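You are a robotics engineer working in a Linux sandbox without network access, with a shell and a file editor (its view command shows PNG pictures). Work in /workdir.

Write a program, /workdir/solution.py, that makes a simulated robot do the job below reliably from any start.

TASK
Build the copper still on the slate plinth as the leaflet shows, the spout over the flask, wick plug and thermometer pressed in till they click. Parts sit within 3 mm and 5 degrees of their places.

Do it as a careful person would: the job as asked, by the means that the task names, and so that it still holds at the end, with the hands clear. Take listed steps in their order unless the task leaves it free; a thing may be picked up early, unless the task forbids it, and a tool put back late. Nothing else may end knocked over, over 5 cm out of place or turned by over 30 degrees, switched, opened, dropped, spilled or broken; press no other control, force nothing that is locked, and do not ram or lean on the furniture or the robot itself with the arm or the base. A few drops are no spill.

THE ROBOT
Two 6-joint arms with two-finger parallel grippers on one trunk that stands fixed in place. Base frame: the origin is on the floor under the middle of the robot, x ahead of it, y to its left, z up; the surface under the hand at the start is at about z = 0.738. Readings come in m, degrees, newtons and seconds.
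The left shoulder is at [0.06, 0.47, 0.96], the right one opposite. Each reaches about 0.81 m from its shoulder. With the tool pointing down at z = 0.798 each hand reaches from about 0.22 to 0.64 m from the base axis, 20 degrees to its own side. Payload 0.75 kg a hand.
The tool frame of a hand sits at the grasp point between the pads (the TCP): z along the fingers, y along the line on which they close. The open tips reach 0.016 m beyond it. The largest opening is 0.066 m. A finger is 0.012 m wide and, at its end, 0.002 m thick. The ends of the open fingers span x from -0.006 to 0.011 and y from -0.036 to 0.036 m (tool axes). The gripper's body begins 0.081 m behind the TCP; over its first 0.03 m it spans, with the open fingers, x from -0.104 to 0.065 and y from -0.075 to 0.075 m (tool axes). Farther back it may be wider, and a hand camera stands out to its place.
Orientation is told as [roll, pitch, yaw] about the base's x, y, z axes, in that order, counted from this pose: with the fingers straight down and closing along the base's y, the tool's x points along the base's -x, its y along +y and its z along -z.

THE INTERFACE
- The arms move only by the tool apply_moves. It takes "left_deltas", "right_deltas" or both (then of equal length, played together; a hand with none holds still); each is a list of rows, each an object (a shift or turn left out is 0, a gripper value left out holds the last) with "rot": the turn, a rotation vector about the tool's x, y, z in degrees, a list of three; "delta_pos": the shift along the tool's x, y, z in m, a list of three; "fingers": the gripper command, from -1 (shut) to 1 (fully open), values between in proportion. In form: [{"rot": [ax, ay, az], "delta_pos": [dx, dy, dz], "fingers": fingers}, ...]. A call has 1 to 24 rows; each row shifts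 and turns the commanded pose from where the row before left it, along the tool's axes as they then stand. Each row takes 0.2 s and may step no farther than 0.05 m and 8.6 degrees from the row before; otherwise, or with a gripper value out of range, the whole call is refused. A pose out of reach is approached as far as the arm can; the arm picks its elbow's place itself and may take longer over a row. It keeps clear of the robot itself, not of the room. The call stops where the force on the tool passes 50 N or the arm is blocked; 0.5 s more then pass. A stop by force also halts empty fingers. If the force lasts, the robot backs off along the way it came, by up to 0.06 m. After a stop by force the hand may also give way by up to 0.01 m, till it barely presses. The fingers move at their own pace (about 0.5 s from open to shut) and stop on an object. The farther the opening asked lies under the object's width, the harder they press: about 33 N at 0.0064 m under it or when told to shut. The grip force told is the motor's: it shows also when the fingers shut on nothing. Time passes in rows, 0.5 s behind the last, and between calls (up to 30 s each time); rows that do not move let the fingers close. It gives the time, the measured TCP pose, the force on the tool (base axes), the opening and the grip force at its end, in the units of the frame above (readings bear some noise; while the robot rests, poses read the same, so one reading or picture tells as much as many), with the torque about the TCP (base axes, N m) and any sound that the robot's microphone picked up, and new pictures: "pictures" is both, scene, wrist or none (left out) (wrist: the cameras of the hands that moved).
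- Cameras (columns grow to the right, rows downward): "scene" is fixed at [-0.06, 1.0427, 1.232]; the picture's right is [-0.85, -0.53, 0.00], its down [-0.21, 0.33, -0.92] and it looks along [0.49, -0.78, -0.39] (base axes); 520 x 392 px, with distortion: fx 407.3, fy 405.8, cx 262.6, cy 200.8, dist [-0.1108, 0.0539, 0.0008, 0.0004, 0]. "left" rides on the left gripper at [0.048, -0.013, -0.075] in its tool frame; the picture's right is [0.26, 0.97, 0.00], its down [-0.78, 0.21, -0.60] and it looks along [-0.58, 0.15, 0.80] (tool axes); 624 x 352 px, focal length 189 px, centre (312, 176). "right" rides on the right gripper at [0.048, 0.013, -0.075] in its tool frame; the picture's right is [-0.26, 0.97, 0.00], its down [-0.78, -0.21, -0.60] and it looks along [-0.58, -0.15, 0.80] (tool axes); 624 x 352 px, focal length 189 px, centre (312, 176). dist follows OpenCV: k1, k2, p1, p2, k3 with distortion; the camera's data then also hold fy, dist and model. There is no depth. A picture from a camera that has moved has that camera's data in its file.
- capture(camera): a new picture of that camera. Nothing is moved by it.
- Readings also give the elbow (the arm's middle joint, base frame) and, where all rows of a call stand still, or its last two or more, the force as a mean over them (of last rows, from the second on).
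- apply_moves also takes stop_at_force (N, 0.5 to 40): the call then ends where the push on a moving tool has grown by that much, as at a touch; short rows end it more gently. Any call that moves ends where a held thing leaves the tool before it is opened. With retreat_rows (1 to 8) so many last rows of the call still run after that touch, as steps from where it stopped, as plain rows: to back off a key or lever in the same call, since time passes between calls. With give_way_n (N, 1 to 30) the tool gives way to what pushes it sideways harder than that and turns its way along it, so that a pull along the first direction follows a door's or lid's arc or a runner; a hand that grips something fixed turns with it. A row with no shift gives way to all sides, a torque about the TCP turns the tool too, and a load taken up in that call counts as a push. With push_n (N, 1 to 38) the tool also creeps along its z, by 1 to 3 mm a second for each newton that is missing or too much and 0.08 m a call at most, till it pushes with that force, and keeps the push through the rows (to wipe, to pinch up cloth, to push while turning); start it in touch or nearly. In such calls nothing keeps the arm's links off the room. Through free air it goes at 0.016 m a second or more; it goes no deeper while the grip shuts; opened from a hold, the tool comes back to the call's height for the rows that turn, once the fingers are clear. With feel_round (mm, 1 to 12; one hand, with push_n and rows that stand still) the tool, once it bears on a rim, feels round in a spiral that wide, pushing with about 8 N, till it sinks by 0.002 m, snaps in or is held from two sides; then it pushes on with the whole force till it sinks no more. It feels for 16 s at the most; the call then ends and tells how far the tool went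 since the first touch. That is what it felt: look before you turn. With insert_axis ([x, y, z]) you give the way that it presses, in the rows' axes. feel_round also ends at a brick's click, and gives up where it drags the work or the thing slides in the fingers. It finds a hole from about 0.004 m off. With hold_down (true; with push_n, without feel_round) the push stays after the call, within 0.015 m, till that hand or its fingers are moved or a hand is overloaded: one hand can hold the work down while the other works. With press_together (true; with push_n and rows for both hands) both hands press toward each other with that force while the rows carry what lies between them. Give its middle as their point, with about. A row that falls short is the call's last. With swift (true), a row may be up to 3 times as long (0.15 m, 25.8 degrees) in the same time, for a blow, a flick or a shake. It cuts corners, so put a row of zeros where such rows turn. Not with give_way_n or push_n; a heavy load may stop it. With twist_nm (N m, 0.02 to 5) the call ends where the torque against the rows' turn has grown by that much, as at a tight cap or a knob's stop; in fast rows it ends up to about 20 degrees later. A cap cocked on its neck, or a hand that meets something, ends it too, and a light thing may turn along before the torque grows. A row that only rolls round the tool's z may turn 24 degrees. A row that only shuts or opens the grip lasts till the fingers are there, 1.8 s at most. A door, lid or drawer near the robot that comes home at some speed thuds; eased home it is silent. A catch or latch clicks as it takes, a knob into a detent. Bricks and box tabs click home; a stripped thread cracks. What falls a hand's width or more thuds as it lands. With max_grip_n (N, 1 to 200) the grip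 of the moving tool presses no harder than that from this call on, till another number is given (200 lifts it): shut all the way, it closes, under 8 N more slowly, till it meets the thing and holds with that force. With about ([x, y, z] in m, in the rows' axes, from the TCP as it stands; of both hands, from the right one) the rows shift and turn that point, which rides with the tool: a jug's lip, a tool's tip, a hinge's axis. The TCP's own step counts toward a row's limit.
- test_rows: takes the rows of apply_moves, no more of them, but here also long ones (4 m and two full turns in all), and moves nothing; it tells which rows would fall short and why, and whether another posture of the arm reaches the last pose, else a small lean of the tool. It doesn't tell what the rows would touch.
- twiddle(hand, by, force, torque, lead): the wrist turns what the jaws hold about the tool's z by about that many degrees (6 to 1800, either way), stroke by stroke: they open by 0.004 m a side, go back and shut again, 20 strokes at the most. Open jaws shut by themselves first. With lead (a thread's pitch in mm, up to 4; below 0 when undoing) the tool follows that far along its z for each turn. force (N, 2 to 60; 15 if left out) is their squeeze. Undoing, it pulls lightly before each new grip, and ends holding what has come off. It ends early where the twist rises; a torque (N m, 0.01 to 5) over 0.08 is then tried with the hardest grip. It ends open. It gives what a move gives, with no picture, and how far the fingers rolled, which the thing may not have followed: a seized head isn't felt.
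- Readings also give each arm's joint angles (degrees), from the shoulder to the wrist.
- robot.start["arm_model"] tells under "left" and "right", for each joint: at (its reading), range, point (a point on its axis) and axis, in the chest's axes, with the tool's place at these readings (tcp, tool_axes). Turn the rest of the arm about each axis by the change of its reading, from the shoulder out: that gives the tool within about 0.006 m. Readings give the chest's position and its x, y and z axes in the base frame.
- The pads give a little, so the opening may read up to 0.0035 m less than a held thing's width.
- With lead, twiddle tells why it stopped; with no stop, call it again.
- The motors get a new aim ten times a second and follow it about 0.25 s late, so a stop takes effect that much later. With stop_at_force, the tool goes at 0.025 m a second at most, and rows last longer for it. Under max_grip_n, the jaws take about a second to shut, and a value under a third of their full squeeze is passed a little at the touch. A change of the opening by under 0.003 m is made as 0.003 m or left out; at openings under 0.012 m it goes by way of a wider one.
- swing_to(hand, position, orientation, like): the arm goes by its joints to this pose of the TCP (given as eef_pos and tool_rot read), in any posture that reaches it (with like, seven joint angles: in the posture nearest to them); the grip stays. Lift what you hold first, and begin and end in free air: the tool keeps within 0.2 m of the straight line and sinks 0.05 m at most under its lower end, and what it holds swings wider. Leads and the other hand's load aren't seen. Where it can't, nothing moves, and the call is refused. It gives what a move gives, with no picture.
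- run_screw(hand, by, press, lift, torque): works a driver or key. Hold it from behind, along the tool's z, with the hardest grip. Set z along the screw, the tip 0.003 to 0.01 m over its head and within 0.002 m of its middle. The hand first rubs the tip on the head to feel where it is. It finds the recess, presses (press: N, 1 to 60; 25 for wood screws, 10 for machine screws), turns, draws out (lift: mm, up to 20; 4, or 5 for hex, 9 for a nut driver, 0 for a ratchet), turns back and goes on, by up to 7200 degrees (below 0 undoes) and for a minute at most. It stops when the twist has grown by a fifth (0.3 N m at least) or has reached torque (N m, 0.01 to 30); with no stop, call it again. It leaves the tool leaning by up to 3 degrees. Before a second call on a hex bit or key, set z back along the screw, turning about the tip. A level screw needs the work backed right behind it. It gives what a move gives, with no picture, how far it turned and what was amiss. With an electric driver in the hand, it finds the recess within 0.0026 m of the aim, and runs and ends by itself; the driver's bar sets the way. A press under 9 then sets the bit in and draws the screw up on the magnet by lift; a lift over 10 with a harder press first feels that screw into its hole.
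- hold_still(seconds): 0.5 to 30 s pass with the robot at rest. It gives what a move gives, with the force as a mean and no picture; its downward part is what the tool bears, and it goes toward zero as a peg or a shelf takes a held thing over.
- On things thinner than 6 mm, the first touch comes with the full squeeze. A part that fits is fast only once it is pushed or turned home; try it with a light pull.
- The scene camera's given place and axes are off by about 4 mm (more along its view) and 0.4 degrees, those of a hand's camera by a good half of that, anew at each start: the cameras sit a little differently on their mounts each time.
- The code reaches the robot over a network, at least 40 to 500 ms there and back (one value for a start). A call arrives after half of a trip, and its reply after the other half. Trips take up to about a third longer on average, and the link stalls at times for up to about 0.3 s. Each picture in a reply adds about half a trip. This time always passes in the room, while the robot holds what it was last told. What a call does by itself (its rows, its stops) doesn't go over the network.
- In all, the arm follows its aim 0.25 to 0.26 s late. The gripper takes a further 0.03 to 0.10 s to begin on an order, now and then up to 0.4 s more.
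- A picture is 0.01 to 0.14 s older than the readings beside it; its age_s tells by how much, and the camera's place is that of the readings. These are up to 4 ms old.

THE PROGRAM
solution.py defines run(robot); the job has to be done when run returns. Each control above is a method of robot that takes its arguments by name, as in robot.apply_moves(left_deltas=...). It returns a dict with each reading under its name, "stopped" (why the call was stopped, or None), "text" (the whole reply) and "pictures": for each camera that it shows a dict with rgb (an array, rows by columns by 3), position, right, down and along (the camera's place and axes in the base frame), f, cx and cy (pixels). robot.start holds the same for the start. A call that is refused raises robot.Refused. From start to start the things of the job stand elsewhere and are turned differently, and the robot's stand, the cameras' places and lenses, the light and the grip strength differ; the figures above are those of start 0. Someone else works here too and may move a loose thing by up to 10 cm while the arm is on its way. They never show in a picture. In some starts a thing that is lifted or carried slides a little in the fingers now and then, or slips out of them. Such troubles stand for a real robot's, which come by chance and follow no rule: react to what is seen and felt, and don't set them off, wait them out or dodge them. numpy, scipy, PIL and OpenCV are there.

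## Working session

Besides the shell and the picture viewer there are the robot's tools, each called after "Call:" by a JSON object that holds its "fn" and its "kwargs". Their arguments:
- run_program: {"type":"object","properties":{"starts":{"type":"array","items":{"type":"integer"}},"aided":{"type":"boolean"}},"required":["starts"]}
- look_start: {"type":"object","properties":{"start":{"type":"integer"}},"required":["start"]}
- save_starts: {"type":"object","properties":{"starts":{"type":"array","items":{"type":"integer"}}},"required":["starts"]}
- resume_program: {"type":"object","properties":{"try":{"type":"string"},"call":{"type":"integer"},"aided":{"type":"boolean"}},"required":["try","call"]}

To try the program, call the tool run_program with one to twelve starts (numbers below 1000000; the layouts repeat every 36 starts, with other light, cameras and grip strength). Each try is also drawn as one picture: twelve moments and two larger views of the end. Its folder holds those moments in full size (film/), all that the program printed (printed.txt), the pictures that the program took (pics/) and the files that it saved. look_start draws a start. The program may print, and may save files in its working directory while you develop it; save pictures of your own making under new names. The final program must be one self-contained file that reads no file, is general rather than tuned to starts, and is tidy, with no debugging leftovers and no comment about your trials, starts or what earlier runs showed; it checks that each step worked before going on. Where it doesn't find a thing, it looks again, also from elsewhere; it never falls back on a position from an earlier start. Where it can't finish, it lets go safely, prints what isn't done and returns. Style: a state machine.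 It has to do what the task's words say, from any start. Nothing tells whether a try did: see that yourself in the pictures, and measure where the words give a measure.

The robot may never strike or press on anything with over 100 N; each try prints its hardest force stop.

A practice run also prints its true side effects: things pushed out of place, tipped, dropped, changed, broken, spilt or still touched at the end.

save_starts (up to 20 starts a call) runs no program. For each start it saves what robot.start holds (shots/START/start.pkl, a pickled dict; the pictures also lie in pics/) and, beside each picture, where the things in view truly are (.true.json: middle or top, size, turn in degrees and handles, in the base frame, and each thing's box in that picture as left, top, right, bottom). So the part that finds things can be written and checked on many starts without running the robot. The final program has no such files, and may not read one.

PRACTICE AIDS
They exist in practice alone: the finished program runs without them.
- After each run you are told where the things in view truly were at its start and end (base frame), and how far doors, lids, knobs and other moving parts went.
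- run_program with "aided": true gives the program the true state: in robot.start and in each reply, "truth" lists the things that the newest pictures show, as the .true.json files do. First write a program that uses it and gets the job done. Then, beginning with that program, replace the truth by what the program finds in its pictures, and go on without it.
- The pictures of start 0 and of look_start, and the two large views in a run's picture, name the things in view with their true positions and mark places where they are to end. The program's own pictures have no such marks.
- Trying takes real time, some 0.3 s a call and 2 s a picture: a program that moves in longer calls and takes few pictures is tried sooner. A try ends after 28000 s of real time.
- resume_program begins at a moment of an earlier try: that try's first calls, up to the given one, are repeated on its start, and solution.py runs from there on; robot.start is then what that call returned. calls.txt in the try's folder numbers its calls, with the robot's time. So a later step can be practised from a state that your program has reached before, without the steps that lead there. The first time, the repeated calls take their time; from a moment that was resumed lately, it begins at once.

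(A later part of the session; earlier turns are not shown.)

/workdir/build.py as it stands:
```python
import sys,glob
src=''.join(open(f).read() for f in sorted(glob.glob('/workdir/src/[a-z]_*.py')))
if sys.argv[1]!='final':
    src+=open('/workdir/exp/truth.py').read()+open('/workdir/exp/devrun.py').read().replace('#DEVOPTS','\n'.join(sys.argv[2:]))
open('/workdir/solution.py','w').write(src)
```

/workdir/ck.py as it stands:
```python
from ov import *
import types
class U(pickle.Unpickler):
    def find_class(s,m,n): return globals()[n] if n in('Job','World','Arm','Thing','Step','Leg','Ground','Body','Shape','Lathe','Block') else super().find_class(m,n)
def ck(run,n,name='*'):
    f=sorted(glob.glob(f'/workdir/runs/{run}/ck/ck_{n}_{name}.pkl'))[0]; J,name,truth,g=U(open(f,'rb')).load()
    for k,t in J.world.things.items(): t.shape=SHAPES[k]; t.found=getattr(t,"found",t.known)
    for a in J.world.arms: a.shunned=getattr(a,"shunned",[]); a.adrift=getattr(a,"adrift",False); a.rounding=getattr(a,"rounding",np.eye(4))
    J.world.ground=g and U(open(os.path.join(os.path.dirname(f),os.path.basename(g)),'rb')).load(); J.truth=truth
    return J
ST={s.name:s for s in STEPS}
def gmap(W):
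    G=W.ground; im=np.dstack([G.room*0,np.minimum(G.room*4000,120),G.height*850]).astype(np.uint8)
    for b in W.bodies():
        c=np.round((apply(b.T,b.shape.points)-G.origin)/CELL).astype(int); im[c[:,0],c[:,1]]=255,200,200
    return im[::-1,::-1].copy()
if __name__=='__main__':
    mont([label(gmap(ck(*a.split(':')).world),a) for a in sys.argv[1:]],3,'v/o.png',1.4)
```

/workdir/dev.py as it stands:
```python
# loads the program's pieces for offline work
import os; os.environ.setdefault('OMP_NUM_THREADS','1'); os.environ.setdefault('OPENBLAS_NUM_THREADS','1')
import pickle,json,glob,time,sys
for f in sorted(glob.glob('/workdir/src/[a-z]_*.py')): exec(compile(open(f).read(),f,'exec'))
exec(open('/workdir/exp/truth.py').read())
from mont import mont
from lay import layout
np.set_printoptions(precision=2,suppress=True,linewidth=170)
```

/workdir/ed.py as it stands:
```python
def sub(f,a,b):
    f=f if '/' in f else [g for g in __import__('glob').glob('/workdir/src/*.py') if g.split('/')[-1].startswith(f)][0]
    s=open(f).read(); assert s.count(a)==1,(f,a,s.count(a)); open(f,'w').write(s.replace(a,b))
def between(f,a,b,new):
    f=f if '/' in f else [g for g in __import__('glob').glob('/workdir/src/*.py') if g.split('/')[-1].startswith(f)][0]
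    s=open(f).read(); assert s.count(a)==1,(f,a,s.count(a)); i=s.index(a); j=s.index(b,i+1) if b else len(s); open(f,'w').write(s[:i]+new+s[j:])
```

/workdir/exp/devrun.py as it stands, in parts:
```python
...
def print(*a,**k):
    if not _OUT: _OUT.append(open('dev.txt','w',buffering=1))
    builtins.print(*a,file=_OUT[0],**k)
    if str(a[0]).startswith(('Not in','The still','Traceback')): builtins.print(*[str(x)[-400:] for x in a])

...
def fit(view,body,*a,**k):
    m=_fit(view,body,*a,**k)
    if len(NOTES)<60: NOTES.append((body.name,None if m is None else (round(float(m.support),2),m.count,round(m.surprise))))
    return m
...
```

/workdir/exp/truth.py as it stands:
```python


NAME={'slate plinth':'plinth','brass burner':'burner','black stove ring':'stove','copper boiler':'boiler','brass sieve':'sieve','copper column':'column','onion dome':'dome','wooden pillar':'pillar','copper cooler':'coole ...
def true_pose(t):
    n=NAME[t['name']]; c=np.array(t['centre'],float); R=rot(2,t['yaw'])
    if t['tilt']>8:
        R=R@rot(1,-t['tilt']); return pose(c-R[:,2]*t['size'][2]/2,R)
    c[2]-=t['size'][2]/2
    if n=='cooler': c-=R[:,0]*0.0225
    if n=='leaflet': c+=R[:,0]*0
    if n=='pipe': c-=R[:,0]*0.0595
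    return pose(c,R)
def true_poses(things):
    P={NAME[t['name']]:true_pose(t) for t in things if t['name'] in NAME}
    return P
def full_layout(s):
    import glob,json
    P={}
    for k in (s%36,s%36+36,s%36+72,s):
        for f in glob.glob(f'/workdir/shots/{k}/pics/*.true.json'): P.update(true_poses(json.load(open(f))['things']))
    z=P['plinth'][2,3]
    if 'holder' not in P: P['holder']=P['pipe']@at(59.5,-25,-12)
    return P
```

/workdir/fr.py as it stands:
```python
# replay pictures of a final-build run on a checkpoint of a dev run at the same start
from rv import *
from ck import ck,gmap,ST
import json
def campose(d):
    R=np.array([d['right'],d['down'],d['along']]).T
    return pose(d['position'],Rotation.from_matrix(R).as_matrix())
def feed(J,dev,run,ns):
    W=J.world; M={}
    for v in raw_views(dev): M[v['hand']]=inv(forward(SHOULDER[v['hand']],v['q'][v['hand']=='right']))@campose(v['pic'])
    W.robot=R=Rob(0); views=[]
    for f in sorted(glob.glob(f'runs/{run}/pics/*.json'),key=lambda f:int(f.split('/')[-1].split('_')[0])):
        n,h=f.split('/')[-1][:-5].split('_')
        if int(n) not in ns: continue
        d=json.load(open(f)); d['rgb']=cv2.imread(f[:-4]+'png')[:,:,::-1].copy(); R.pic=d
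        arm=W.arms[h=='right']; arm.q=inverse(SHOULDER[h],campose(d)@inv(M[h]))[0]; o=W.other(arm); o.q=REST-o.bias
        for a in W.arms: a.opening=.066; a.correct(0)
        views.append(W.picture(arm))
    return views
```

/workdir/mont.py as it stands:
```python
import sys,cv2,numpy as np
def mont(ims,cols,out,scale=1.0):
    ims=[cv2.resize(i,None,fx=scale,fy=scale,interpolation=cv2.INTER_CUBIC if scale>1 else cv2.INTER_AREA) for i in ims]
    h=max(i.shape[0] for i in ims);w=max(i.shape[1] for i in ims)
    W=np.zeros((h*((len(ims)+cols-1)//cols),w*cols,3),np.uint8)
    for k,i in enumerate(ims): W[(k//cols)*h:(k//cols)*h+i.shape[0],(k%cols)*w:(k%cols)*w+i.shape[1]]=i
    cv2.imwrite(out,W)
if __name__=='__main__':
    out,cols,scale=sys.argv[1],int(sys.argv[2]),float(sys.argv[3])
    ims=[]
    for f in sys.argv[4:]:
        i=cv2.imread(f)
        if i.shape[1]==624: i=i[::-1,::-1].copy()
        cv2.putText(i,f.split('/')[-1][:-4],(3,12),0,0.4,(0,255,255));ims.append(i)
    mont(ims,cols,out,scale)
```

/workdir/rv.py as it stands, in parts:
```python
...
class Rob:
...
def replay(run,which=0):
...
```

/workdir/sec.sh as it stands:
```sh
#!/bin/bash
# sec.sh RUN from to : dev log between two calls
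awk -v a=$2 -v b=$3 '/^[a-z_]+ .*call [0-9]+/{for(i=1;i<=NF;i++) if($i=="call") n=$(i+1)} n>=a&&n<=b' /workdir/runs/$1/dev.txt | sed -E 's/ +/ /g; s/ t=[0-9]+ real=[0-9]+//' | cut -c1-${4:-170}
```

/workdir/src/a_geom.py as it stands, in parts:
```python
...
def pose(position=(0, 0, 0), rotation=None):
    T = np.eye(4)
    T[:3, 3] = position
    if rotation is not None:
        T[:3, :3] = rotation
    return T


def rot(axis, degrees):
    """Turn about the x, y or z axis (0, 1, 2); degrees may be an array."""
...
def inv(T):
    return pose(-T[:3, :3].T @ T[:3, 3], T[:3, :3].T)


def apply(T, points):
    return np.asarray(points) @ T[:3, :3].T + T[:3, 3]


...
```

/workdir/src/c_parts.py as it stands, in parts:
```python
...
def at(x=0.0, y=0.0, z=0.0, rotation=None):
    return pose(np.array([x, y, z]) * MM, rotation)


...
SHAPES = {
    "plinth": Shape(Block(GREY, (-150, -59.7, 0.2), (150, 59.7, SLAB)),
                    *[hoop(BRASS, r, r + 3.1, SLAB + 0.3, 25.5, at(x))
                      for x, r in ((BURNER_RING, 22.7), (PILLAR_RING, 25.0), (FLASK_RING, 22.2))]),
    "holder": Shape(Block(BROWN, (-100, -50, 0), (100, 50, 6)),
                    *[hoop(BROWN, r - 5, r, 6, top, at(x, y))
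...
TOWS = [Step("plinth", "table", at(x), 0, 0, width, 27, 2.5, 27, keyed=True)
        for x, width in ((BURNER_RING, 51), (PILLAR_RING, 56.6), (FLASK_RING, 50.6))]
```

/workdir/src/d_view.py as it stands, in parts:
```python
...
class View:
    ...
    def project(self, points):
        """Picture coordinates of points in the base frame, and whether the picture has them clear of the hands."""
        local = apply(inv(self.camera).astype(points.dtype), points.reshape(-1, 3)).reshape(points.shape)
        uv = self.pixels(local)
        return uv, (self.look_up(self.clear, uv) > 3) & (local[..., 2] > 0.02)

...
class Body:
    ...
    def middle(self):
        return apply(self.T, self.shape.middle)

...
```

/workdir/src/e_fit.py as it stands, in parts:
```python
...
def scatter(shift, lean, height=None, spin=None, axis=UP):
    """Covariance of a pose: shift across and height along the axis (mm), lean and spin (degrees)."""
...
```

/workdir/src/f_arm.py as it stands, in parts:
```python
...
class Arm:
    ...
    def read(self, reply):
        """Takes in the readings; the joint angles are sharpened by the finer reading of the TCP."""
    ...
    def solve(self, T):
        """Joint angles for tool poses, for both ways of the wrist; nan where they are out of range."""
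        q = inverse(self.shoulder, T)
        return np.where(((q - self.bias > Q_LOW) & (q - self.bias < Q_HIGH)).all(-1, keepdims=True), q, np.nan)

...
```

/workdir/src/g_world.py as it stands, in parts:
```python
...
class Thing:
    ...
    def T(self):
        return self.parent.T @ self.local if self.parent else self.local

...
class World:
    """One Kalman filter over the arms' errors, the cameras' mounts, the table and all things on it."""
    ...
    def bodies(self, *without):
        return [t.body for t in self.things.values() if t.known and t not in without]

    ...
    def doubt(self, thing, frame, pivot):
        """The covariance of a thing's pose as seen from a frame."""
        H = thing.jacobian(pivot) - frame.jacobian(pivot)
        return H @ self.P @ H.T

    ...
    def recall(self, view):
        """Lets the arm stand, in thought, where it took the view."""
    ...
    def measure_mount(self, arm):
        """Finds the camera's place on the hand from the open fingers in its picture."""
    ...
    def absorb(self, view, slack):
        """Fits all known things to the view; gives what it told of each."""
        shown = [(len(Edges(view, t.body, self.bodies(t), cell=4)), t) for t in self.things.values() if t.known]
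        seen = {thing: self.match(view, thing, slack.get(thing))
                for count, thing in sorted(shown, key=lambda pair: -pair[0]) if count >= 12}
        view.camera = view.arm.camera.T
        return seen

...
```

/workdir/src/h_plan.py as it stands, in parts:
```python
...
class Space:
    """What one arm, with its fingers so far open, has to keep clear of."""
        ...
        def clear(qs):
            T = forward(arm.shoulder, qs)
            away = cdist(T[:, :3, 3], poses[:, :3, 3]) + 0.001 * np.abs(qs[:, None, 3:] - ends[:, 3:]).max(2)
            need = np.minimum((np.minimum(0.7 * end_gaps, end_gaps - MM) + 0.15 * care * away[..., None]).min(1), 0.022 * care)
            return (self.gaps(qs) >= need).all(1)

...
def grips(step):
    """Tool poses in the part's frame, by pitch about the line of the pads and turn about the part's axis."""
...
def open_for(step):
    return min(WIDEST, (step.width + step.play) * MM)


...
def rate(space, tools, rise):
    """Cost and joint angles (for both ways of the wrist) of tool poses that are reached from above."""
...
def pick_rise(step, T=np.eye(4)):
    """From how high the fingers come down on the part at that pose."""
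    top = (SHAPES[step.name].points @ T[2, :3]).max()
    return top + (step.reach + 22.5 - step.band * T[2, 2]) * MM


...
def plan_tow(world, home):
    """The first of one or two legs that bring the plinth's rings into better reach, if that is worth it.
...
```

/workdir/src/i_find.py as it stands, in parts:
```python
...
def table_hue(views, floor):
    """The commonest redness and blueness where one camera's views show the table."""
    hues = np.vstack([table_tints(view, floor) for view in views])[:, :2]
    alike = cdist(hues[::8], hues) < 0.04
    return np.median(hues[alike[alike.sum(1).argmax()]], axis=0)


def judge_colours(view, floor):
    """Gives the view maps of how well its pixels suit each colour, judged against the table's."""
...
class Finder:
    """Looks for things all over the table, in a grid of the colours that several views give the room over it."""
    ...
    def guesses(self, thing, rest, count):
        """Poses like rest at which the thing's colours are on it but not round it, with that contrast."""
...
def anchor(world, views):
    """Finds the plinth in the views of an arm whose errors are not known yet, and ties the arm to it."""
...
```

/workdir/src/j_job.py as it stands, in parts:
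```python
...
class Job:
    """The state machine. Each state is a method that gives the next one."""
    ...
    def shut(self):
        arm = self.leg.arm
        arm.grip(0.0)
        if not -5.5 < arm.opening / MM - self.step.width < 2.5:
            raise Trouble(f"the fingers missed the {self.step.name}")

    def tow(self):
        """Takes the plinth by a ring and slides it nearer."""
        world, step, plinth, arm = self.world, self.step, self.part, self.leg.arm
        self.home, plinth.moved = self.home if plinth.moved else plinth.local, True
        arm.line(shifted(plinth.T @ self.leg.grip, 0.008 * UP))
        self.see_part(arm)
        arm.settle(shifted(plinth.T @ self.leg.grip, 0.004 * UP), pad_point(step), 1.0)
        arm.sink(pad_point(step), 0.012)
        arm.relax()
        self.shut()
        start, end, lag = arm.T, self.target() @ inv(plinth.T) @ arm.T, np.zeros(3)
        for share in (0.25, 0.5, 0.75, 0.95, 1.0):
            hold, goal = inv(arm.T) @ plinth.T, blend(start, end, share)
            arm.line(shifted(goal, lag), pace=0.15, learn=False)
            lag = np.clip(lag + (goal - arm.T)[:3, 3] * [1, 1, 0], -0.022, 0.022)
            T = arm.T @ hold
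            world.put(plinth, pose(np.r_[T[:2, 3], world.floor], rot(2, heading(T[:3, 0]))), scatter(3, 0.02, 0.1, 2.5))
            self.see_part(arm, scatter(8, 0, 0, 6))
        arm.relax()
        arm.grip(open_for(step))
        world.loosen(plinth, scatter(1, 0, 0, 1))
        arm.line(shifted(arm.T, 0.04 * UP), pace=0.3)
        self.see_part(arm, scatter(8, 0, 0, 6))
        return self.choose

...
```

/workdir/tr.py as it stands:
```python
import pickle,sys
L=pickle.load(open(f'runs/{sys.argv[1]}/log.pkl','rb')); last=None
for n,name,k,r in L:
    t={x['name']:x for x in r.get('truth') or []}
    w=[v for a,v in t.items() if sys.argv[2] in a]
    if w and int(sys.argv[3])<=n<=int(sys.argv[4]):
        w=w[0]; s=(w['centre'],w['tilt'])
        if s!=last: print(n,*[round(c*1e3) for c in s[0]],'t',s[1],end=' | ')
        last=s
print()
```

View /workdir/v/o.png

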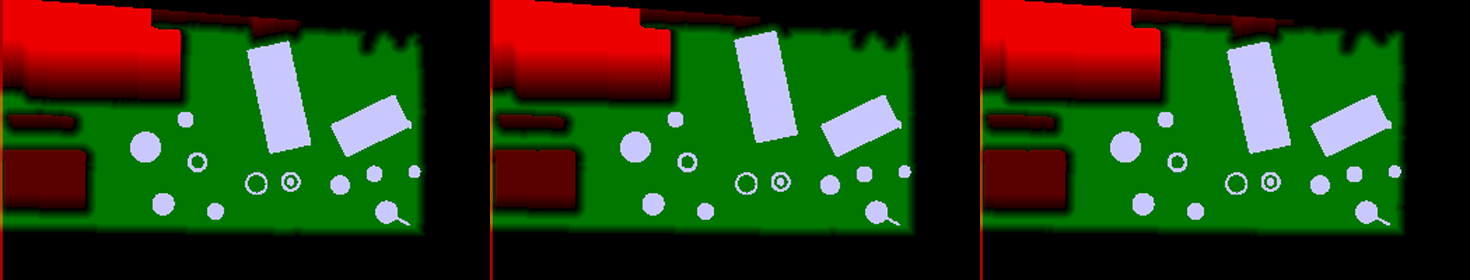

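```bash
cd /workdir && ./sec.sh 045_start183 120 140 170 | grep -v travel | head -30; grep "find plinth" runs/045_start183/dev.txt; python tr.py 045_start183 plinth 60 212; sed -n '/^def overlap/,/^class Ground/p' src/i_find.py; sed -n '1,/^class Finder/p' src/i_find.py
```

```text
calibrate plinth call 128
review plinth call 128
 review 20 []
search plinth call 128
 find plinth YES *1mm 27,51@67,-9t0*1mm 19,32@62,-10t0 19,25@81,-6t0 8s
 review 20 []
search plinth call 128
choose plinth call 128
approach plinth call 128 right onto=table risk=0 cost=1.4 q=[35. 56. 59. -1. 41. 1.]
 look 131 r 0.4s plin(0.53,701,3) plin(0.56,697,0) | err vs plin [0. 0. 0.] tilt 0.1/[0]
tow plinth call 131
 look 133 r 0.1s plin(0.51,688,1) tilt 0.1/[0]
 settle 4x [ 0.4 -1.2 0.5] [-0.2 -0.5 0.3]
 sink 141 True -82.9,-15.9,28.0(F-0.1) -83.6,-16.3,24.7(o-0.01 F0.5) -83.8,-16.4,23.6(o0.14 F1.2) -83.7,-16.4,23.6(o0.34 F2.7) -83.2,-16.2,23.6(o0.58 F5.6)
 line 144 at [-5.3 0.3 0.1 -0.2 0.5 0.3] behind -0.1 F [6.3 4.2 5.1]
 look 145 r 0.3s plin(0.53,642,2) plin(0.54,642,1) tilt 0.0/[0]
 line 146 at [-5.7 1.3 -0.3 -0.3 0.6 0.4] behind 0.3 F [6. 3.9 5.3]
 look 147 r 0.2s plin(0.51,646,1) plin(0.51,651,1) tilt 0.0/[0]
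 line 148 at [-4.8 1.4 -0.3 -0.3 0.7 0.4] behind 0.3 F [5.6 4.4 5.2]
 look 149 r 0.3s plin(0.5,641,0) plin(0.5,644,0) tilt 0.0/[0]
 line 150 at [-4.8 -0.7 -0.1 -0.4 0.7 0.2] behind 0.1 F [6.6 3.3 4.8]
 look 151 r 0.3s plin(0.5,636,1) plin(0.5,637,1) tilt 0.0/[0]
 line 152 at [-4.5 -0.9 -0.2 -0.3 0.7 0.1] behind 0.2 F [5.3 4.2 4.4]
 look 153 r 0.3s plin(0.52,635,0) plin(0.52,633,0) tilt 0.0/[0]
 look 157 r 0.3s plin(0.51,696,2) plin(0.52,700,1) tilt 0.0/[0]
   find plinth YES *1mm 27,51@67,-9t0*1mm 19,32@62,-10t0 19,25@81,-6t0 8s
60 627 -101 748 t 0 | 79 628 -100 748 t 0 | 82 657 -92 748 t 0 | 143 658 -92 748 t 0 | 144 647 -100 748 t 0 | 145 646 -100 748 t 0 | 146 625 -107 749 t 0 | 147 625 -107 748 t 0 | 148 607 -114 749 t 0 | 149 607 -114 748 t 0 | 150 594 -118 748 t 0 | 151 593 -118 748 t 0 | 152 590 -121 748 t 0 | 156 589 -122 748 t 0 | 170 589 -121 748 t 0 | 171 590 -112 748 t 0 | 173 592 -102 748 t 0 | 175 593 -92 748 t 0 | 177 593 -86 748 t 0 | 179 593 -84 748 t 0 | 195 594 -83 748 t 0 | 198 595 -81 748 t 0 | 199 593 -86 748 t 0 | 201 590 -94 748 t 0 | 203 590 -107 749 t 0 | 204 592 -110 748 t 0 | 205 593 -119 748 t 0 | 206 594 -121 748 t 0 | 207 593 -125 748 t 0 | 
def overlap(body, other):
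    if other.name not in ("plinth", "holder", "pipe") and np.linalg.norm(other.middle - body.middle) < 0.025:
        return True
    return np.mean(other.shape.distance(apply(inv(other.T) @ body.T, body.shape.points[::5]), 3 * MM) < MM) > 0.3


def anchor(world, views):
    """Finds the plinth in the views of an arm whose errors are not known yet, and ties the arm to it."""
    plinth, tries = world.things["plinth"], []
    guesses = [plinth.body] if plinth.known else [
        guess.at(guess.T @ pose(rotation=R)) for _, guess in Finder(world, views).guesses(plinth, np.eye(4), 2)
        for R in rot(2, [0, 180])]
    for view in views:
        with world.recall(view) as arm:
            for guess in guesses:
                if view.project(apply(guess.T, guess.shape.points[::20]))[1].mean() > 0.45:
                    match = fit(view, guess, world.doubt(plinth, arm.camera, guess.middle) + scatter(12, 0.2, 1, 4))
                    tries += [(match.merit * min(match.count / 300, 1) ** 0.5, view, guess, match)] if match else []
    merit, best, guess, match = max(tries, key=lambda each: each[0], default=(0, None, None, None))
    if merit < 0.38:
        return False
    if not plinth.known:
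        world.put(plinth, guess.T, scatter(40, 0.02, 0.1, 20))
    with world.recall(best) as arm:
        world.tie(plinth, arm.camera, match.body.T, guess.middle, match.covariance + scatter(3, 1))
    world.review(sorted(views, key=lambda view: np.linalg.norm(view.q - best.q)))
    return True


class Ground:


# ---------------------------------------------------------------- finding things

# How far each colour in a picture (columns) speaks for each colour of a thing (rows).
AKIN = np.array([[1, 0.3, 0, 0, 0.4, -0.3], [0, 1, 0, 0, 0.5, -0.3], [0, 0, 1, 0, 0, 0],
                 [0, 0, 0, 1, 0, 0], [0, -0.3, 0, 0.6, 0.6, -0.3]], np.float32)
CELL, CORNER, CELLS = np.array([0.004, 0.004, 0.007]), np.array([0.12, -0.7]), (200, 350, 17)


def disc(count):
    """Points of a grid, so many across, that fill the unit circle."""
    points = np.stack(np.meshgrid(*[np.linspace(-1, 1, count)] * 2), -1).reshape(-1, 2)
    return points[np.linalg.norm(points, axis=1) <= 1]


def distance_to(cells):
    return distance_transform_edt(~cells) * CELL[0] if cells.any() else np.ones(cells.shape)


def hull_of(corners):
    """The cells of the table's map within the convex hull of the given ones."""
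    outline = cv2.convexHull(np.round(corners[:, 1::-1]).astype(np.int32))
    return cv2.fillConvexPoly(np.zeros(CELLS[:2], np.uint8), outline, 1) > 0


def patches(cells):
    """The label of each cell's patch, and the extents and the area of each patch (m)."""
    _, labels, stats, _ = cv2.connectedComponentsWithStats(cells.astype(np.uint8))
    return labels, stats[:, 2:] * CELL[0] ** np.array([1, 1, 2])


def tints(view):
    """Redness, blueness and lightness of each pixel."""
    r, g, b = cv2.split(np.log(cv2.GaussianBlur(view.rgb.astype(np.float32), (0, 0), 0.7) + 8))
    return cv2.merge([r - g, b - g, (r + g + b) / 3])


def table_tints(view, floor):
    uv, seen = view.project(np.stack(np.meshgrid(np.arange(0.3, 0.66, 0.015), np.arange(-0.5, 0.5, 0.015), [floor]), -1))
    return view.look_up(tints(view), uv[seen])


def table_hue(views, floor):
    """The commonest redness and blueness where one camera's views show the table."""
    hues = np.vstack([table_tints(view, floor) for view in views])[:, :2]
    alike = cdist(hues[::8], hues) < 0.04
    return np.median(hues[alike[alike.sum(1).argmax()]], axis=0)


def judge_colours(view, floor):
    """Gives the view maps of how well its pixels suit each colour, judged against the table's."""
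    table = table_tints(view, floor)
    lights = table[np.linalg.norm(table[:, :2] - view.arm.hue, axis=1) < 0.06, 2]
    tint = tints(view)
    red, blue, light = cv2.split(tint - np.r_[view.arm.hue, np.median(lights if len(lights) > 20 else tint[view.clear > 3, 2])])
    grey = ramp(red, 0.36, 0.26) * ramp(blue, 0.035, 0.1)
    suits = {BROWN: ramp(red, 0.15, 0.3) * (0.4 + 0.6 * ramp(blue + red, -0.25, 0.05)),
             BRASS: ramp(red, 0.08, 0.16) * ramp(blue + 0.8 * red, 0.25, -0.1),
             BLACK: ramp(red, 0.4, 0.3) * ramp(light - 2 * blue, -0.4, -0.7),
             GREY: grey * ramp(light, -0.5, -0.25), WHITE: grey * ramp(light, 0.1, 0.45),
             TABLE: ramp(np.hypot(red, blue), 0.12, 0.07) * ramp(light, -1.0, -0.7) * (1 - grey ** 2)}
    view.colours = np.dstack([suits[colour] for colour in sorted(suits)]).astype(np.float16)


@lru_cache
def resting_poses(name):
    """The poses in which a thing stays put on a level top, with its weight over the origin; upright first."""
    shape, keyed = SHAPES[name], name in KEYED
    points = np.vstack([shape.points, shape.creases[:, :3]])
    if keyed:
        z, a = np.linspace(-1, 1, 2000), np.arange(2000) * 2.39996
    else:
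        z, a = -np.cos(np.radians(np.arange(181))), np.zeros(181)
    downs = np.c_[np.sqrt(1 - z * z) * np.cos(a), np.sqrt(1 - z * z) * np.sin(a), z]
    lowest = np.array([(points @ down).max() for down in downs])
    height = lowest - downs @ shape.weight
    stable = height <= [height[downs @ down > (0.93 if keyed else 0.995)].min() for down in downs]
    poses = [pose(lowest[k] * UP, turn_between(downs[k], -UP)) for k in np.flatnonzero(stable | (z == -1))]
    return [shifted(T, -apply(T, shape.weight) * [1, 1, 0]) for T in poses]


def spins_of(name, rest):
    """The turns about the upright in which a resting thing looks different."""
    return np.arange(0, 360, 8 if name in KEYED else 18 if abs(rest[2, 2]) < 0.98 else 360)


def onto_ground(world, spots):
    """Sets the spots on the table, or on the plinth or the holder's board where they lie over those."""
    spots[:, 2] = world.floor
    for tray in (world.things["plinth"], world.things["holder"]):
        if tray.known:
            top = tray.shape.solids[0].high
            spots[(np.abs(apply(inv(tray.T), spots)) < top + 0.002)[:, :2].all(1), 2] += top[2]
    return spots


def nearest(views, body):
    """The views that show a body best."""
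    points = apply(body.T, body.shape.points[::20])
    return sorted(views, key=lambda view: np.linalg.norm(view.camera[:3, 3] - body.middle) -
                  0.5 * view.project(points)[1].mean())[:4]


def support(body, views, others):
    """How well the views bear out the edges of a body."""
    matches = [m for m in (fit(view, body, scatter(1.5, 0.7), others) for view in views) if m]
    weights = np.sqrt([m.count for m in matches])
    return weights @ [m.merit for m in matches] / (weights.sum() + 3)


def slide(body, views, others):
    """Slides and spins a body a little, till its edges lie on those of the views."""
    shown = [(view, edges) for view in views for edges in [Edges(view, body, others, cell=1.8)] if len(edges) >= 15]
    step, pivot, spins = np.zeros(6), apply(body.T, body.shape.weight), len(spins_of(body.name, body.T))
    shift = 0.004 + 0.13 * body.shape.radius
    for reach, blur in ((1.0, 2 + (shift > 0.012)), (0.3, 1.2)) if shown else ():
        steps = step + RANDOM.uniform(-reach, reach, (int(shift * 3e4), 6)) * [shift, shift, 0, 0, 0, (spins > 1) * 5 / spins]
        step = steps[np.argmax(sum(scan(view, edges, steps, pivot, blur) for view, edges in shown))]
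    return body.at(nudged(body.T, step, pivot))


def cover(body, views, others):
    """Slides a body to where it covers most pixels of its own colours and fewest of others; small patches count more.

    Gives that balance, as a share of its bounding disc, and the body."""
    shape, scores = body.shape, []
    colours, share = np.array([solid.colour for solid in shape.solids]), np.bincount(shape.colour) / len(shape.colour)
    shifts = disc(9) @ np.eye(2, 3) * (0.004 + 0.05 * shape.radius)
    for view in views:
        eye = view.camera[:3, 3]
        rays = unit(body.middle - eye + shape.radius * disc(41) @ turn_between(UP, body.middle - eye)[:, :2].T)
        depths = shape.depths(apply(inv(body.T), eye), rays @ body.T[:3, :3])
        on = np.isfinite(depths.min(0))
        colour, points = colours[depths.argmin(0)[on]], eye + rays[on] * depths.min(0)[on, None]
        uv, seen = view.project(points + shifts[:, None])
        votes = np.minimum((view.look_up(view.colours, uv) * AKIN[colour]).sum(-1), 1) - 0.4
        scores.append((votes * seen) @ (~hidden(eye, points, others) / share[colour] ** 0.45) / len(rays))
    return np.max(scores, 1).mean() - 0.7 * np.mean(scores), body.at(shifted(body.T, shifts[np.sum(scores, 0).argmax()]))


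def orient(world, body, rests, views):
    """Of all ways in which a thing may rest at the body's place the one that the views bear out best, and how well."""
    others = world.bodies(world.things[body.name])
    spot = onto_ground(world, apply(body.T, [body.shape.weight]))[0]
    ways = [sorted((cover(body.at(pose(spot, R) @ rest), views, others) for R in rot(2, spins_of(body.name, rest))),
                   key=lambda way: -way[0]) for rest in rests]
    ways = [spun[0] for spun in ways] + sorted((way for spun in ways for way in spun[1:]), key=lambda way: -way[0])[:4]
    ways = [(score, slide(way, views, others)) for score, way in ways]
    ways = [(score, way, support(way, views, others)) for score, way in ways]
    return max(ways, key=lambda way: way[0] * (5.5 if body.name == "wick" else 1.0) + way[2])[1:]


def find_spout(world, view):
    """Spins the cooler about its axis to where a view from above shows its spout; False if it shows none."""
    cooler, spins = world.things["cooler"], np.r_[-180:-21:3, -21:21, 21:180:3]
    if angle_between(view.camera[:3, 3] - cooler.T[:3, 3], cooler.T[:3, 2]) > 50:
        return False
    judge_colours(view, world.floor)
    scores = -0.05 * abs(spins) + (spins == 0)
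    for k, R in enumerate(rot(2, spins)):
        body = cooler.body.at(cooler.T @ pose(rotation=R))
        edges = Edges(view, replace(body, shape=SPOUT), world.bodies(cooler) + [body])
        brass = view.look_up(view.colours[..., BRASS], view.project(edges.points - 2 * MM * edges.across)[0])
        scores[k] += np.sum(edges.support(view) * (0.3 + 0.7 * brass) - 0.15)
    if scores.max() < 5:
        return False
    cooler.correct(np.r_[np.zeros(5), math.radians(spins[scores.argmax()])])
    return True


@dataclass
class Find:
    """A place where a thing may be."""
    contrast: float
    body: Body
    support: float

    @property
    def merit(self):
        return self.support * math.sqrt(self.contrast)


class Finder:
```

```bash
cd /workdir && cat > z.py <<'EOF'
import pickle,numpy as np
L=pickle.load(open('runs/045_start183/log.pkl','rb'))
for n,name,k,r in L:
    if 76<=n<=84:
        t=[t for t in r.get('truth') or [] if 'plinth' in t['name']]
        print(n,name,[(a,len(b)) for a,b in k.items() if 'deltas' in a],r['time_s'],r['right_eef_pos'],r['right_grip_width'],r['right_ft_force'],r.get('heard'),t and (t[0]['centre'],t[0]['yaw']))
print([ (x['delta_pos'],x['rot']) for x in L[81][2]['right_deltas'][:5]])
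EOF
python z.py; ./sec.sh 045_start183 79 82 170 | head -8; cd runs/042_start183/pics; python /workdir/mont.py /workdir/v/m.png 3 0.8 117_left.png 142_right.png 158_left.png 160_left.png 189_left.png 209_right.png
```

```text
76 apply_moves [('right_deltas', 1)] 198.2 [0.6656, -0.1118, 0.7658] 0.0659 [-6.4, -4.4, 5.9] None ([0.627, -0.101, 0.748], 12.0)
77 apply_moves [('right_deltas', 1)] 199.2 [0.6654, -0.1118, 0.7657] 0.066 [-2.1, -0.9, 8.8] None ([0.627, -0.101, 0.748], 12.0)
78 apply_moves [('right_deltas', 3)] 200.6 [0.665, -0.1119, 0.7657] 0.066 [0.1, -0.8, -0.6] None ([0.627, -0.101, 0.748], 12.0)
79 apply_moves [('right_deltas', 1)] 202.3 [0.6652, -0.1113, 0.7656] 0.0554 [-0.9, -0.3, 3.2] None ([0.628, -0.1, 0.748], 12.0)
80 apply_moves [('right_deltas', 1)] 203.4 [0.6652, -0.1112, 0.7653] 0.0658 [0.2, 0.6, 4.2] None ([0.628, -0.1, 0.748], 12.0)
81 apply_moves [('right_deltas', 6)] 205.4 [0.6625, -0.1132, 0.7813] 0.066 [5.8, 4.6, -3.7] None ([0.628, -0.1, 0.748], 12.0)
82 apply_moves [('right_deltas', 24)] 211.1 [0.6649, -0.1825, 0.8763] 0.066 [7.1, 4.0, -1.8] None ([0.657, -0.092, 0.748], 12.0)
83 apply_moves [('right_deltas', 24)] 216.6 [0.6201, -0.285, 0.9944] 0.066 [5.0, 3.7, -0.5] None ([0.657, -0.092, 0.748], 12.0)
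84 apply_moves [('right_deltas', 13)] 220.2 [0.2666, -0.4677, 1.0955] 0.066 [2.6, 0.7, 1.4] None ([0.657, -0.092, 0.748], 12.0)
[([0.0033, -0.0017, 0.0019], [0.26, 0.38, 0.0]), ([-0.0027, -0.0029, -0.0034], [0.18, 0.08, 0.13]), ([-0.0027, -0.0029, -0.0034], [0.19, 0.07, 0.12]), ([-0.0027, -0.0029, -0.0035], [0.18, 0.08, 0.13]), ([-0.0025, -0.0029, -0.0034], [0.17, 0.08, 0.12])]
recover plinth call 79
survey plinth call 81
 travel r 1 -> [ -0. -47. 125. 0. 71. -1.] off [-0.5 -2. -0.2 0.5 0.7 -0.7]
 travel l 1 -> [ -9. -25. 137. 0. 68. 7.] off [ 0.4 -0.1 -0.3 0. 0.6 0.9]
 travel l 1 -> [ -9. 1. 111. -0. 67. 6.] off [-0.1 -0.1 0.3 -0.1 -0.1 -0.3]
 travel l 1 -> [-8. 19. 87. -0. 64. 6.] off [ 0.5 0.4 -0. -0.1 0. 0.2]
 travel l 1 -> [-30. 29. 72. 0. 64. -16.] off [-0.4 -0.3 0.3 0.1 -0.2 -0.8]
 travel l 1 -> [-45. 39. 59. -0. 55. -30.] off [-0. 0.3 -0.2 -0.1 -0.1 0.1]
```

View /workdir/v/m.png

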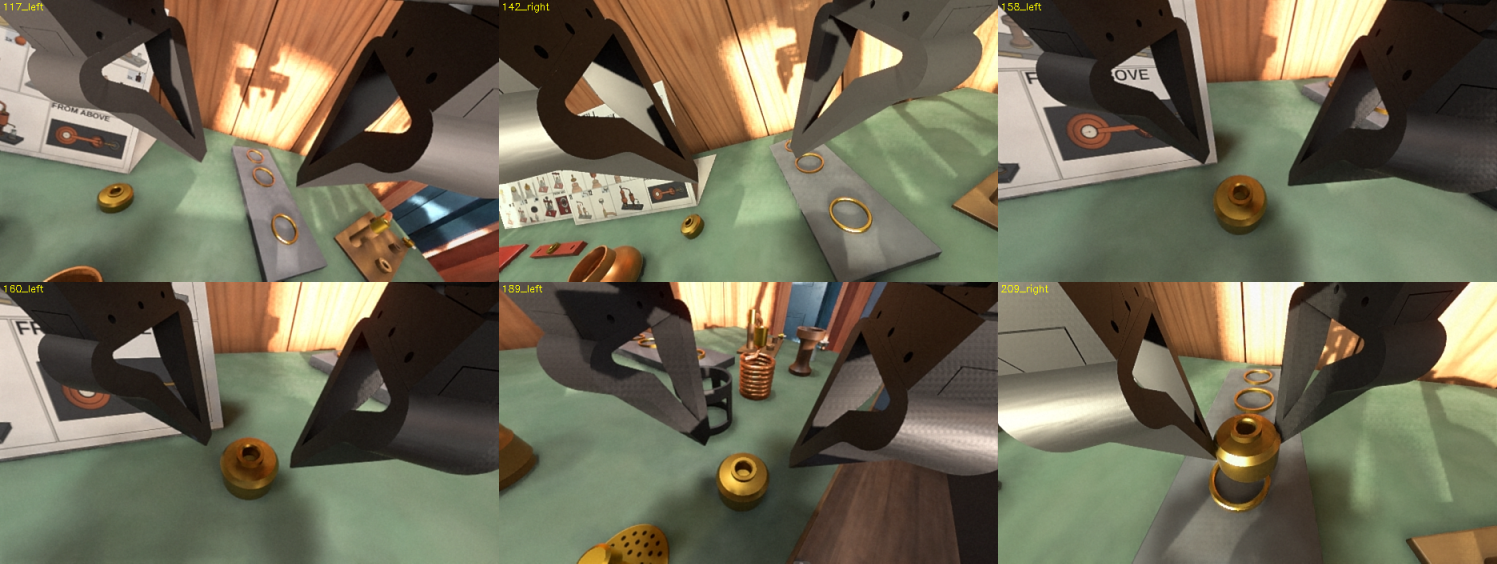

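```bash
cd /workdir && ls runs/042_start183/pics | grep png | head -34 | tr '\n' ' ' | sed 's/.png//g'; cat > z.py <<'EOF'
from fr import *
run,dev='042_start183','045_start183'
J=Job(Rob(183)); W=J.world
_p=World.picture
World.picture=lambda s,a: s.measure_mount(a)
print(feed(J,dev,run,range(1,9)))
World.picture=_p
J.views=feed(J,dev,run,range(9,53)); print(len(J.views)); J.surveys=1
def show(): print({n:np.round(t.T[:2,3]*100).astype(int).tolist() for n,t in W.things.items() if t.known and n in('plinth','flask','wick','sieve','thermometer','stove','coil')})
s=solve(J); print(s); show()
for ns in (range(53,62),range(62,75),range(75,83)):
    if s!='inspect': break
    print('lead',J.lead.name,J.lead.middle.round(2).tolist())
    J.inspected.append(J.lead.middle)
    World.picture=lambda s,a:(lambda v:(s.absorb(v,{}),judge_colours(v,s.floor),v)[2])(_p(s,a))
    J.views+=feed(J,dev,run,ns); st=J.search
    while st.__name__=='search': st=st()
    s=st.__name__; print(s); show()
leg=plan_tow(W,W.things['plinth'].T); print(leg and leg.cost)
feed(J,dev,run,range(85,92)); J.home=W.things['plinth'].local; W.things['plinth'].moved=True; W.things['plinth'].known=False
World.picture=_p
J.views=feed(J,dev,run,range(108,154)); J.inspected=[]
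print(solve(J)); show()
leg=plan_tow(W,W.table.T@J.home); print(leg and leg.cost)
J.views=[]; W.robot=None
for a in W.arms: a.robot=None
for t in W.things.values(): t.shape=None
J.lead=None; pickle.dump(J,open('cache/j183.pkl','wb'))
EOF
python z.py
```

```text
000_left 000_right 000_scene 002_left 007_right 013_left 016_left 018_left 021_left 023_left 026_left 028_left 031_left 033_left 036_left 041_right 043_right 046_right 048_right 051_right 053_right 056_right 058_right 061_right 063_right 068_right 070_right 074_right 077_right 079_right 082_right 087_right 090_right 108_left [True, True]
15
inspect
{'plinth': [64, -10], 'stove': [39, -4], 'sieve': [31, 8], 'coil': [40, -13], 'thermometer': [43, -49]}
lead flask [0.42, -0.37, 0.75]
inspect
{'plinth': [64, -10], 'stove': [39, -4], 'sieve': [31, 8], 'coil': [40, -13], 'thermometer': [43, -49]}
lead wick [0.56, -0.47, 0.74]
choose
{'plinth': [64, -10], 'flask': [42, -37], 'wick': [57, -46], 'stove': [39, -3], 'sieve': [31, 8], 'coil': [40, -13], 'thermometer': [43, -49]}
5.350945871195369
choose
{'plinth': [64, -10], 'flask': [42, -37], 'wick': [57, -46], 'stove': [39, -3], 'sieve': [31, 8], 'coil': [40, -13], 'thermometer': [43, -49]}
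0.9141942413893611
```

```bash
cd /workdir && sed -i 's/range(9,53)/range(9,64)/; s/(range(53,62),range(62,75),range(75,83))/(range(64,75),range(75,83))/' z.py && python z.py && cat > z2.py <<'EOF'
from fr import *
from ck import U
J=U(open('cache/j183.pkl','rb')).load(); W=J.world
for k,t in W.things.items(): t.shape=SHAPES[k]
pl=W.things['plinth']
def picks(): return np.array([[rate(Space(W, arm, open_for(tow), W.bodies()), pl.T @ tow.seat @ grips(tow), pick_rise(tow))[0].min() for arm in W.arms] for tow in TOWS]).round(1).tolist()
print(picks(), pl.T[:3,2], pl.T[2,3]-W.floor)
EOF
python z2.py
```

```text
[True, True]
20
inspect
{'plinth': [64, -10], 'stove': [39, -3], 'sieve': [31, 8], 'coil': [40, -13], 'thermometer': [43, -49]}
lead flask [0.42, -0.37, 0.76]
inspect
{'plinth': [64, -10], 'flask': [42, -37], 'stove': [39, -3], 'sieve': [31, 8], 'coil': [40, -13], 'thermometer': [43, -49]}
lead wick [0.56, -0.47, 0.74]
choose
{'plinth': [64, -10], 'flask': [42, -37], 'wick': [57, -46], 'stove': [39, -3], 'sieve': [31, 8], 'coil': [40, -13], 'thermometer': [43, -49]}
5.346777988124163
choose
{'plinth': [64, -10], 'flask': [42, -37], 'wick': [57, -46], 'stove': [39, -3], 'sieve': [31, 8], 'coil': [40, -13], 'thermometer': [43, -49]}
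0.9116487856177251
[[inf, 0.7], [inf, 3.4], [inf, inf]] [-0.  0.  1.] -0.00044127494164858394
```

```bash
cd /workdir && cat >> z2.py <<'EOF'
import ov,time
g=plan_tow.__globals__; _pair=g['pair']; N=[]
def pair2(*a):
    r=_pair(*a); N.append((round(a[0].width),round(float(r.cost),1))); return r
g['pair']=pair2
rng=np.random.default_rng(0); L0=pl.local
for i in range(24):
    pl.local=L0@pose(np.r_[rng.normal(0,.002,2),0],rot(2,rng.normal(0,.3))); N.clear(); t0=time.time()
    leg=plan_tow(W,W.table.T@J.home); print((len(N),N[:1],leg and N[-1],round(time.time()-t0)),end=' ')
EOF
python z2.py
```

```text
[[inf, 0.7], [inf, 3.4], [inf, inf]] [-0.  0.  1.] -0.00044127494164858394
(1, [(51, 0.9)], (51, 0.9), 7) (1, [(51, 0.9)], (51, 0.9), 7) (1, [(57, 5.9)], (57, 5.9), 7) (1, [(51, 0.9)], (51, 0.9), 6) (1, [(51, 0.9)], (51, 0.9), 6) (1, [(57, 5.8)], (57, 5.8), 6) (1, [(57, 5.7)], (57, 5.7), 7) (1, [(57, 5.7)], (57, 5.7), 7) (1, [(57, 5.7)], (57, 5.7), 7) (1, [(57, 5.2)], (57, 5.2), 6) (1, [(57, 5.2)], (57, 5.2), 6) (1, [(57, 5.6)], (57, 5.6), 7) (1, [(57, 5.9)], (57, 5.9), 6) (1, [(57, 5.7)], (57, 5.7), 7) (1, [(57, 5.9)], (57, 5.9), 8) (1, [(57, 5.5)], (57, 5.5), 7) (1, [(57, 6.4)], (57, 6.4), 8) (1, [(57, 5.2)], (57, 5.2), 7) (1, [(57, 5.3)], (57, 5.3), 7) (1, [(51, 0.9)], (51, 0.9), 7) (1, [(57, 5.9)], (57, 5.9), 7) (1, [(57, 5.9)], (57, 5.9), 7) (1, [(57, 6.3)], (57, 6.3), 8) (1, [(51, 0.9)], (51, 0.9), 7) 
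```

```bash
cd /workdir && cat > t22.py <<'EOF'
# anchor: merits of the guesses for the plinth
from fr import *
def tries(J):
    W=J.world; arm=W.arms[1]; views=[v for v in J.views if v.arm is arm]; arm.hue=table_hue(views,W.floor); plinth=W.things['plinth']
    for v in views: judge_colours(v,W.floor)
    G=[g.at(g.T@pose(rotation=R)) for _,g in Finder(W,views).guesses(plinth,np.eye(4),2) for R in rot(2,[0,180])]; M=[[] for g in G]
    for view in views:
        with W.recall(view):
            for g,m in zip(G,M):
                if view.project(apply(g.T,g.shape.points[::20]))[1].mean()>.45:
                    f=fit(view,g,W.doubt(plinth,arm.camera,g.middle)+scatter(12,.2,1,4))
                    if f: m.append(f.merit*min(f.count/300,1)**.5)
    return G,M
def tell(run,J,P):
    G,M=tries(J); good=[g.T[:3,0]@P[:3,0]>.8 and np.linalg.norm((g.T-P)[:2,3])<.1 for g in G]
    top=lambda ok:max([sorted(m)[::-1][:4] for m,k in zip(M,good) if k==ok],default=[])
    print(run,'good',*[f'{x*100:.0f}' for x in top(True)],'| bad',*[f'{x*100:.0f}' for x in top(False)],flush=True)
if __name__=='__main__':
    run,dev='042_start183','045_start183'
    for i in range(3*(sys.argv[1]=='0')):
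        J=Job(Rob(183)); _p=World.picture; World.picture=lambda s,a: s.measure_mount(a); feed(J,dev,run,range(1,9)); World.picture=_p
        J.views=feed(J,dev,run,range(9,64)); tell(run,J,full_layout(183)['plinth'])
    R=[r[5:] for r in sorted(glob.glob('runs/03[679]_*')+glob.glob('runs/04[15]_*'))]
    for r in R[int(sys.argv[1])::2]: J=replay(r); tell(r,J,J.P['plinth'])
EOF
python build.py dev; (python t22.py 0 > o1.txt 2>&1 & python t22.py 1 > o2.txt 2>&1; wait); cat o1.txt o2.txt
```

```text
042_start183 good 56 50 46 46 | bad 52 47 44 43
042_start183 good 64 58 57 54 | bad 47 44 43 40
042_start183 good 63 57 56 53 | bad 43 43 41 35
036_start87 good 69 68 66 63 | bad 50 40 37 35
036_start92 good 69 68 64 63 | bad 50 49 44 43
036_start95 good 64 64 61 | bad 47 44 43
037_start96 good 65 59 54 54 | bad 49 37 33 30
037_start98 good 60 58 57 52 | bad 44 34 32
039_start102 good 58 58 56 49 | bad 34 32 29 28
039_start107 good 60 57 52 52 | bad 46 41 35 34
039_start130 good 62 61 61 55 | bad 46 44 40 36
041_start124 good 68 64 62 58 | bad 60 54 40 37
041_start129 good 71 67 66 61 | bad 52 51 48 48
045_start183 good 65 60 58 54 | bad 44 43 38 33
036_start90 good 62 60 57 57 | bad 42 38 36 32
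036_start94 good 68 66 65 63 | bad 50 46 45 45
037_start101 good 60 56 53 50 | bad 39 39 37 36
037_start97 good 67 62 53 51 | bad 42 39 38 34
037_start99 good 66 62 61 59 | bad 44 44 42 41
039_start106 good 69 68 67 66 | bad 43 43 42 41
039_start126 good 63 58 56 55 | bad 42 37 36 32
041_start113 good 62 58 57 54 | bad 34 32 31 30
041_start127 good 62 62 55 53 | bad 41 39 38 37
041_start140 good 75 70 69 64 | bad 55 44 43 41
```

```bash
cd /workdir && cat > e.py <<'EOF'
from ed import *
between('i_','def anchor(world, views):','    if not plinth.known:\n        world.put','''def anchor(world, views):
    """Finds the plinth in the views of an arm whose errors are not known yet, and ties the arm to it."""
    plinth = world.things["plinth"]
    guesses = [plinth.body] if plinth.known else [
        guess.at(guess.T @ at(along, rotation=R)) for _, guess in Finder(world, views).guesses(plinth, np.eye(4), 2)
        for along, R in product((-40, 0, 40), rot(2, [0, 180]))]
    tries = [[] for _ in guesses]
    for view in views:
        with world.recall(view) as arm:
            for guess, fits in zip(guesses, tries):
                if view.project(apply(guess.T, guess.shape.points[::20]))[1].mean() > 0.45:
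                    match = fit(view, guess, world.doubt(plinth, arm.camera, guess.middle) + scatter(12, 0.2, 1, 4))
                    fits += [(match.merit * min(match.count / 300, 1) ** 0.5, view, guess, match)] if match else []
    fits = max(tries, key=lambda fits: sum(sorted(each[0] for each in fits)[-3:]))
    merit, best, guess, match = max(fits, key=lambda each: each[0], default=(0, None, None, None))
    if merit < 0.38:
        return False
''')
sub('j_','''        self.home, plinth.moved = self.home if plinth.moved else plinth.local, True
''','')
sub('j_','''        self.shut()
        start, end, lag''','''        self.shut()
        self.home, plinth.moved = self.home if plinth.moved else plinth.local, True
        start, end, lag''')
EOF
cat ed.py; python e.py; sed -n '/^def anchor/,/^class Ground/p' src/i_find.py | tail -14; python build.py dev
python - <<'EOF'
s=open('/workdir/t22.py').read()
s=s.replace("G=[g.at(g.T@pose(rotation=R)) for _,g in Finder(W,views).guesses(plinth,np.eye(4),2) for R in rot(2,[0,180])]","G=[g.at(g.T@at(x,rotation=R)) for _,g in Finder(W,views).guesses(plinth,np.eye(4),2) for x in(-40,0,40) for R in rot(2,[0,180])]")
s=s.replace("max([sorted(m)[::-1][:4] for m,k in zip(M,good) if k==ok],default=[])","max([sorted(m)[::-1][:3] for m,k in zip(M,good) if k==ok],default=[],key=sum)")
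s=s.replace("print(run,'good'","print(run[9:],round(float(abs((inv(P)@G[2].T)[0,3]*1e3))),'good'").replace("flush=True","flush=True,end='; '")
s=s.replace("glob.glob('runs/03[679]_*')","glob.glob('runs/03[679]_*')+glob.glob('runs/017_*')+glob.glob('runs/018_*')")
open('/workdir/t22.py','w').write(s)
EOF
time (python t22.py 0 > o1.txt 2>&1 & python t22.py 1 > o2.txt 2>&1; wait); cat o1.txt o2.txt
```

```text
def sub(f,a,b):
    f=f if '/' in f else [g for g in __import__('glob').glob('/workdir/src/*.py') if g.split('/')[-1].startswith(f)][0]
    s=open(f).read(); assert s.count(a)==1,(f,a,s.count(a)); open(f,'w').write(s.replace(a,b))
def between(f,a,b,new):
    f=f if '/' in f else [g for g in __import__('glob').glob('/workdir/src/*.py') if g.split('/')[-1].startswith(f)][0]
    s=open(f).read(); assert s.count(a)==1,(f,a,s.count(a)); i=s.index(a); j=s.index(b,i+1) if b else len(s); open(f,'w').write(s[:i]+new+s[j:])
                    fits += [(match.merit * min(match.count / 300, 1) ** 0.5, view, guess, match)] if match else []
    fits = max(tries, key=lambda fits: sum(sorted(each[0] for each in fits)[-3:]))
    merit, best, guess, match = max(fits, key=lambda each: each[0], default=(0, None, None, None))
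    if merit < 0.38:
        return False
    if not plinth.known:
        world.put(plinth, guess.T, scatter(40, 0.02, 0.1, 20))
    with world.recall(best) as arm:
        world.tie(plinth, arm.camera, match.body.T, guess.middle, match.covariance + scatter(3, 1))
    world.review(sorted(views, key=lambda view: np.linalg.norm(view.q - best.q)))
    return True


class Ground:
183 52 good 64 58 57 | bad 53 47 43; 183 17 good 65 57 57 | bad 55 46 42; 183 17 good 63 58 57 | bad 53 45 43; 38 13 good 67 65 63 | bad 59 53 44; 41 12 good 68 62 61 | bad 45 44 43; 43 11 good 71 70 69 | bad 49 41 41; 52 22 good 69 69 67 | bad 64 59 41; 55 10 good 64 60 56 | bad 43 41 34; 60 38 good 70 61 57 | bad 54 46 43; 0 2 good 60 56 | bad 41 40; 5 12 good 63 60 57 | bad 37 36 35; 87 4 good 69 68 66 | bad 51 51 45; 92 28 good 69 68 65 | bad 53 47 46; 95 24 good 65 65 63 | bad 47 45 43; 96 14 good 70 64 61 | bad 57 40 38; 98 9 good 63 60 57 | bad 47 46 42; 102 11 good 61 59 59 | bad 48 38 36; 107 13 good 59 57 56 | bad 47 38 37; 130 55 good 62 61 61 | bad 47 47 38; 124 8 good 68 66 64 | bad 60 55 39; 129 38 good 70 66 65 | bad 51 51 51; 183 66 good 64 56 54 | bad 51 45 43; 39 83 good 64 55 49 | bad 51 47 44; 42 2 good 65 63 59 | bad 53 49 39; 46 8 good 63 58 46 | bad 40 37 31; 53 64 good 48 48 43 | bad 38 37 37; 57 10 good 63 62 61 | bad 51 48 47; 67 9 good 67 | bad 46; 12 10 good 68 66 63 | bad 47 44 41; 9 23 good 67 64 64 | bad 47 45 44; 90 4 good 62 60 58 | bad 46 42 42; 94 19 good 68 66 65 | bad 53 49 42; 101 7 good 60 56 53 | bad 40 39 36; 97 6 good 67 62 53 | bad 44 39 35; 99 9 good 66 62 61 | bad 45 44 44; 106 29 good 70 66 66 | bad 50 46 46; 126 4 good 63 58 56 | bad 42 38 36; 113 12 good 62 57 57 | bad 44 38 34; 127 10 good 62 61 55 | bad 48 43 42; 140 69 good 72 68 66 | bad 60 48 47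; 
real	2m12.434s
user	3m54.628s
sys	0m1.343s
```

```bash
cd /workdir && cat > e.py <<'EOF'
from ed import *
sub('i_','sum(sorted(each[0] for each in fits)[-3:])','sum(sorted(max(each[0] - 0.38, 0) for each in fits)[-3:])')
EOF
python e.py; python build.py dev
python - <<'EOF'
import re
L=[l.split() for l in open('/workdir/runs/042_start208/calls.txt')]
print([' '.join(l) for l in L if len(l)>4][:10]); print([l[0] for l in L if l[3]!='apply_moves'])
EOF
```

```text
[]
['3', '7', '444', '514', '520', '700']
```

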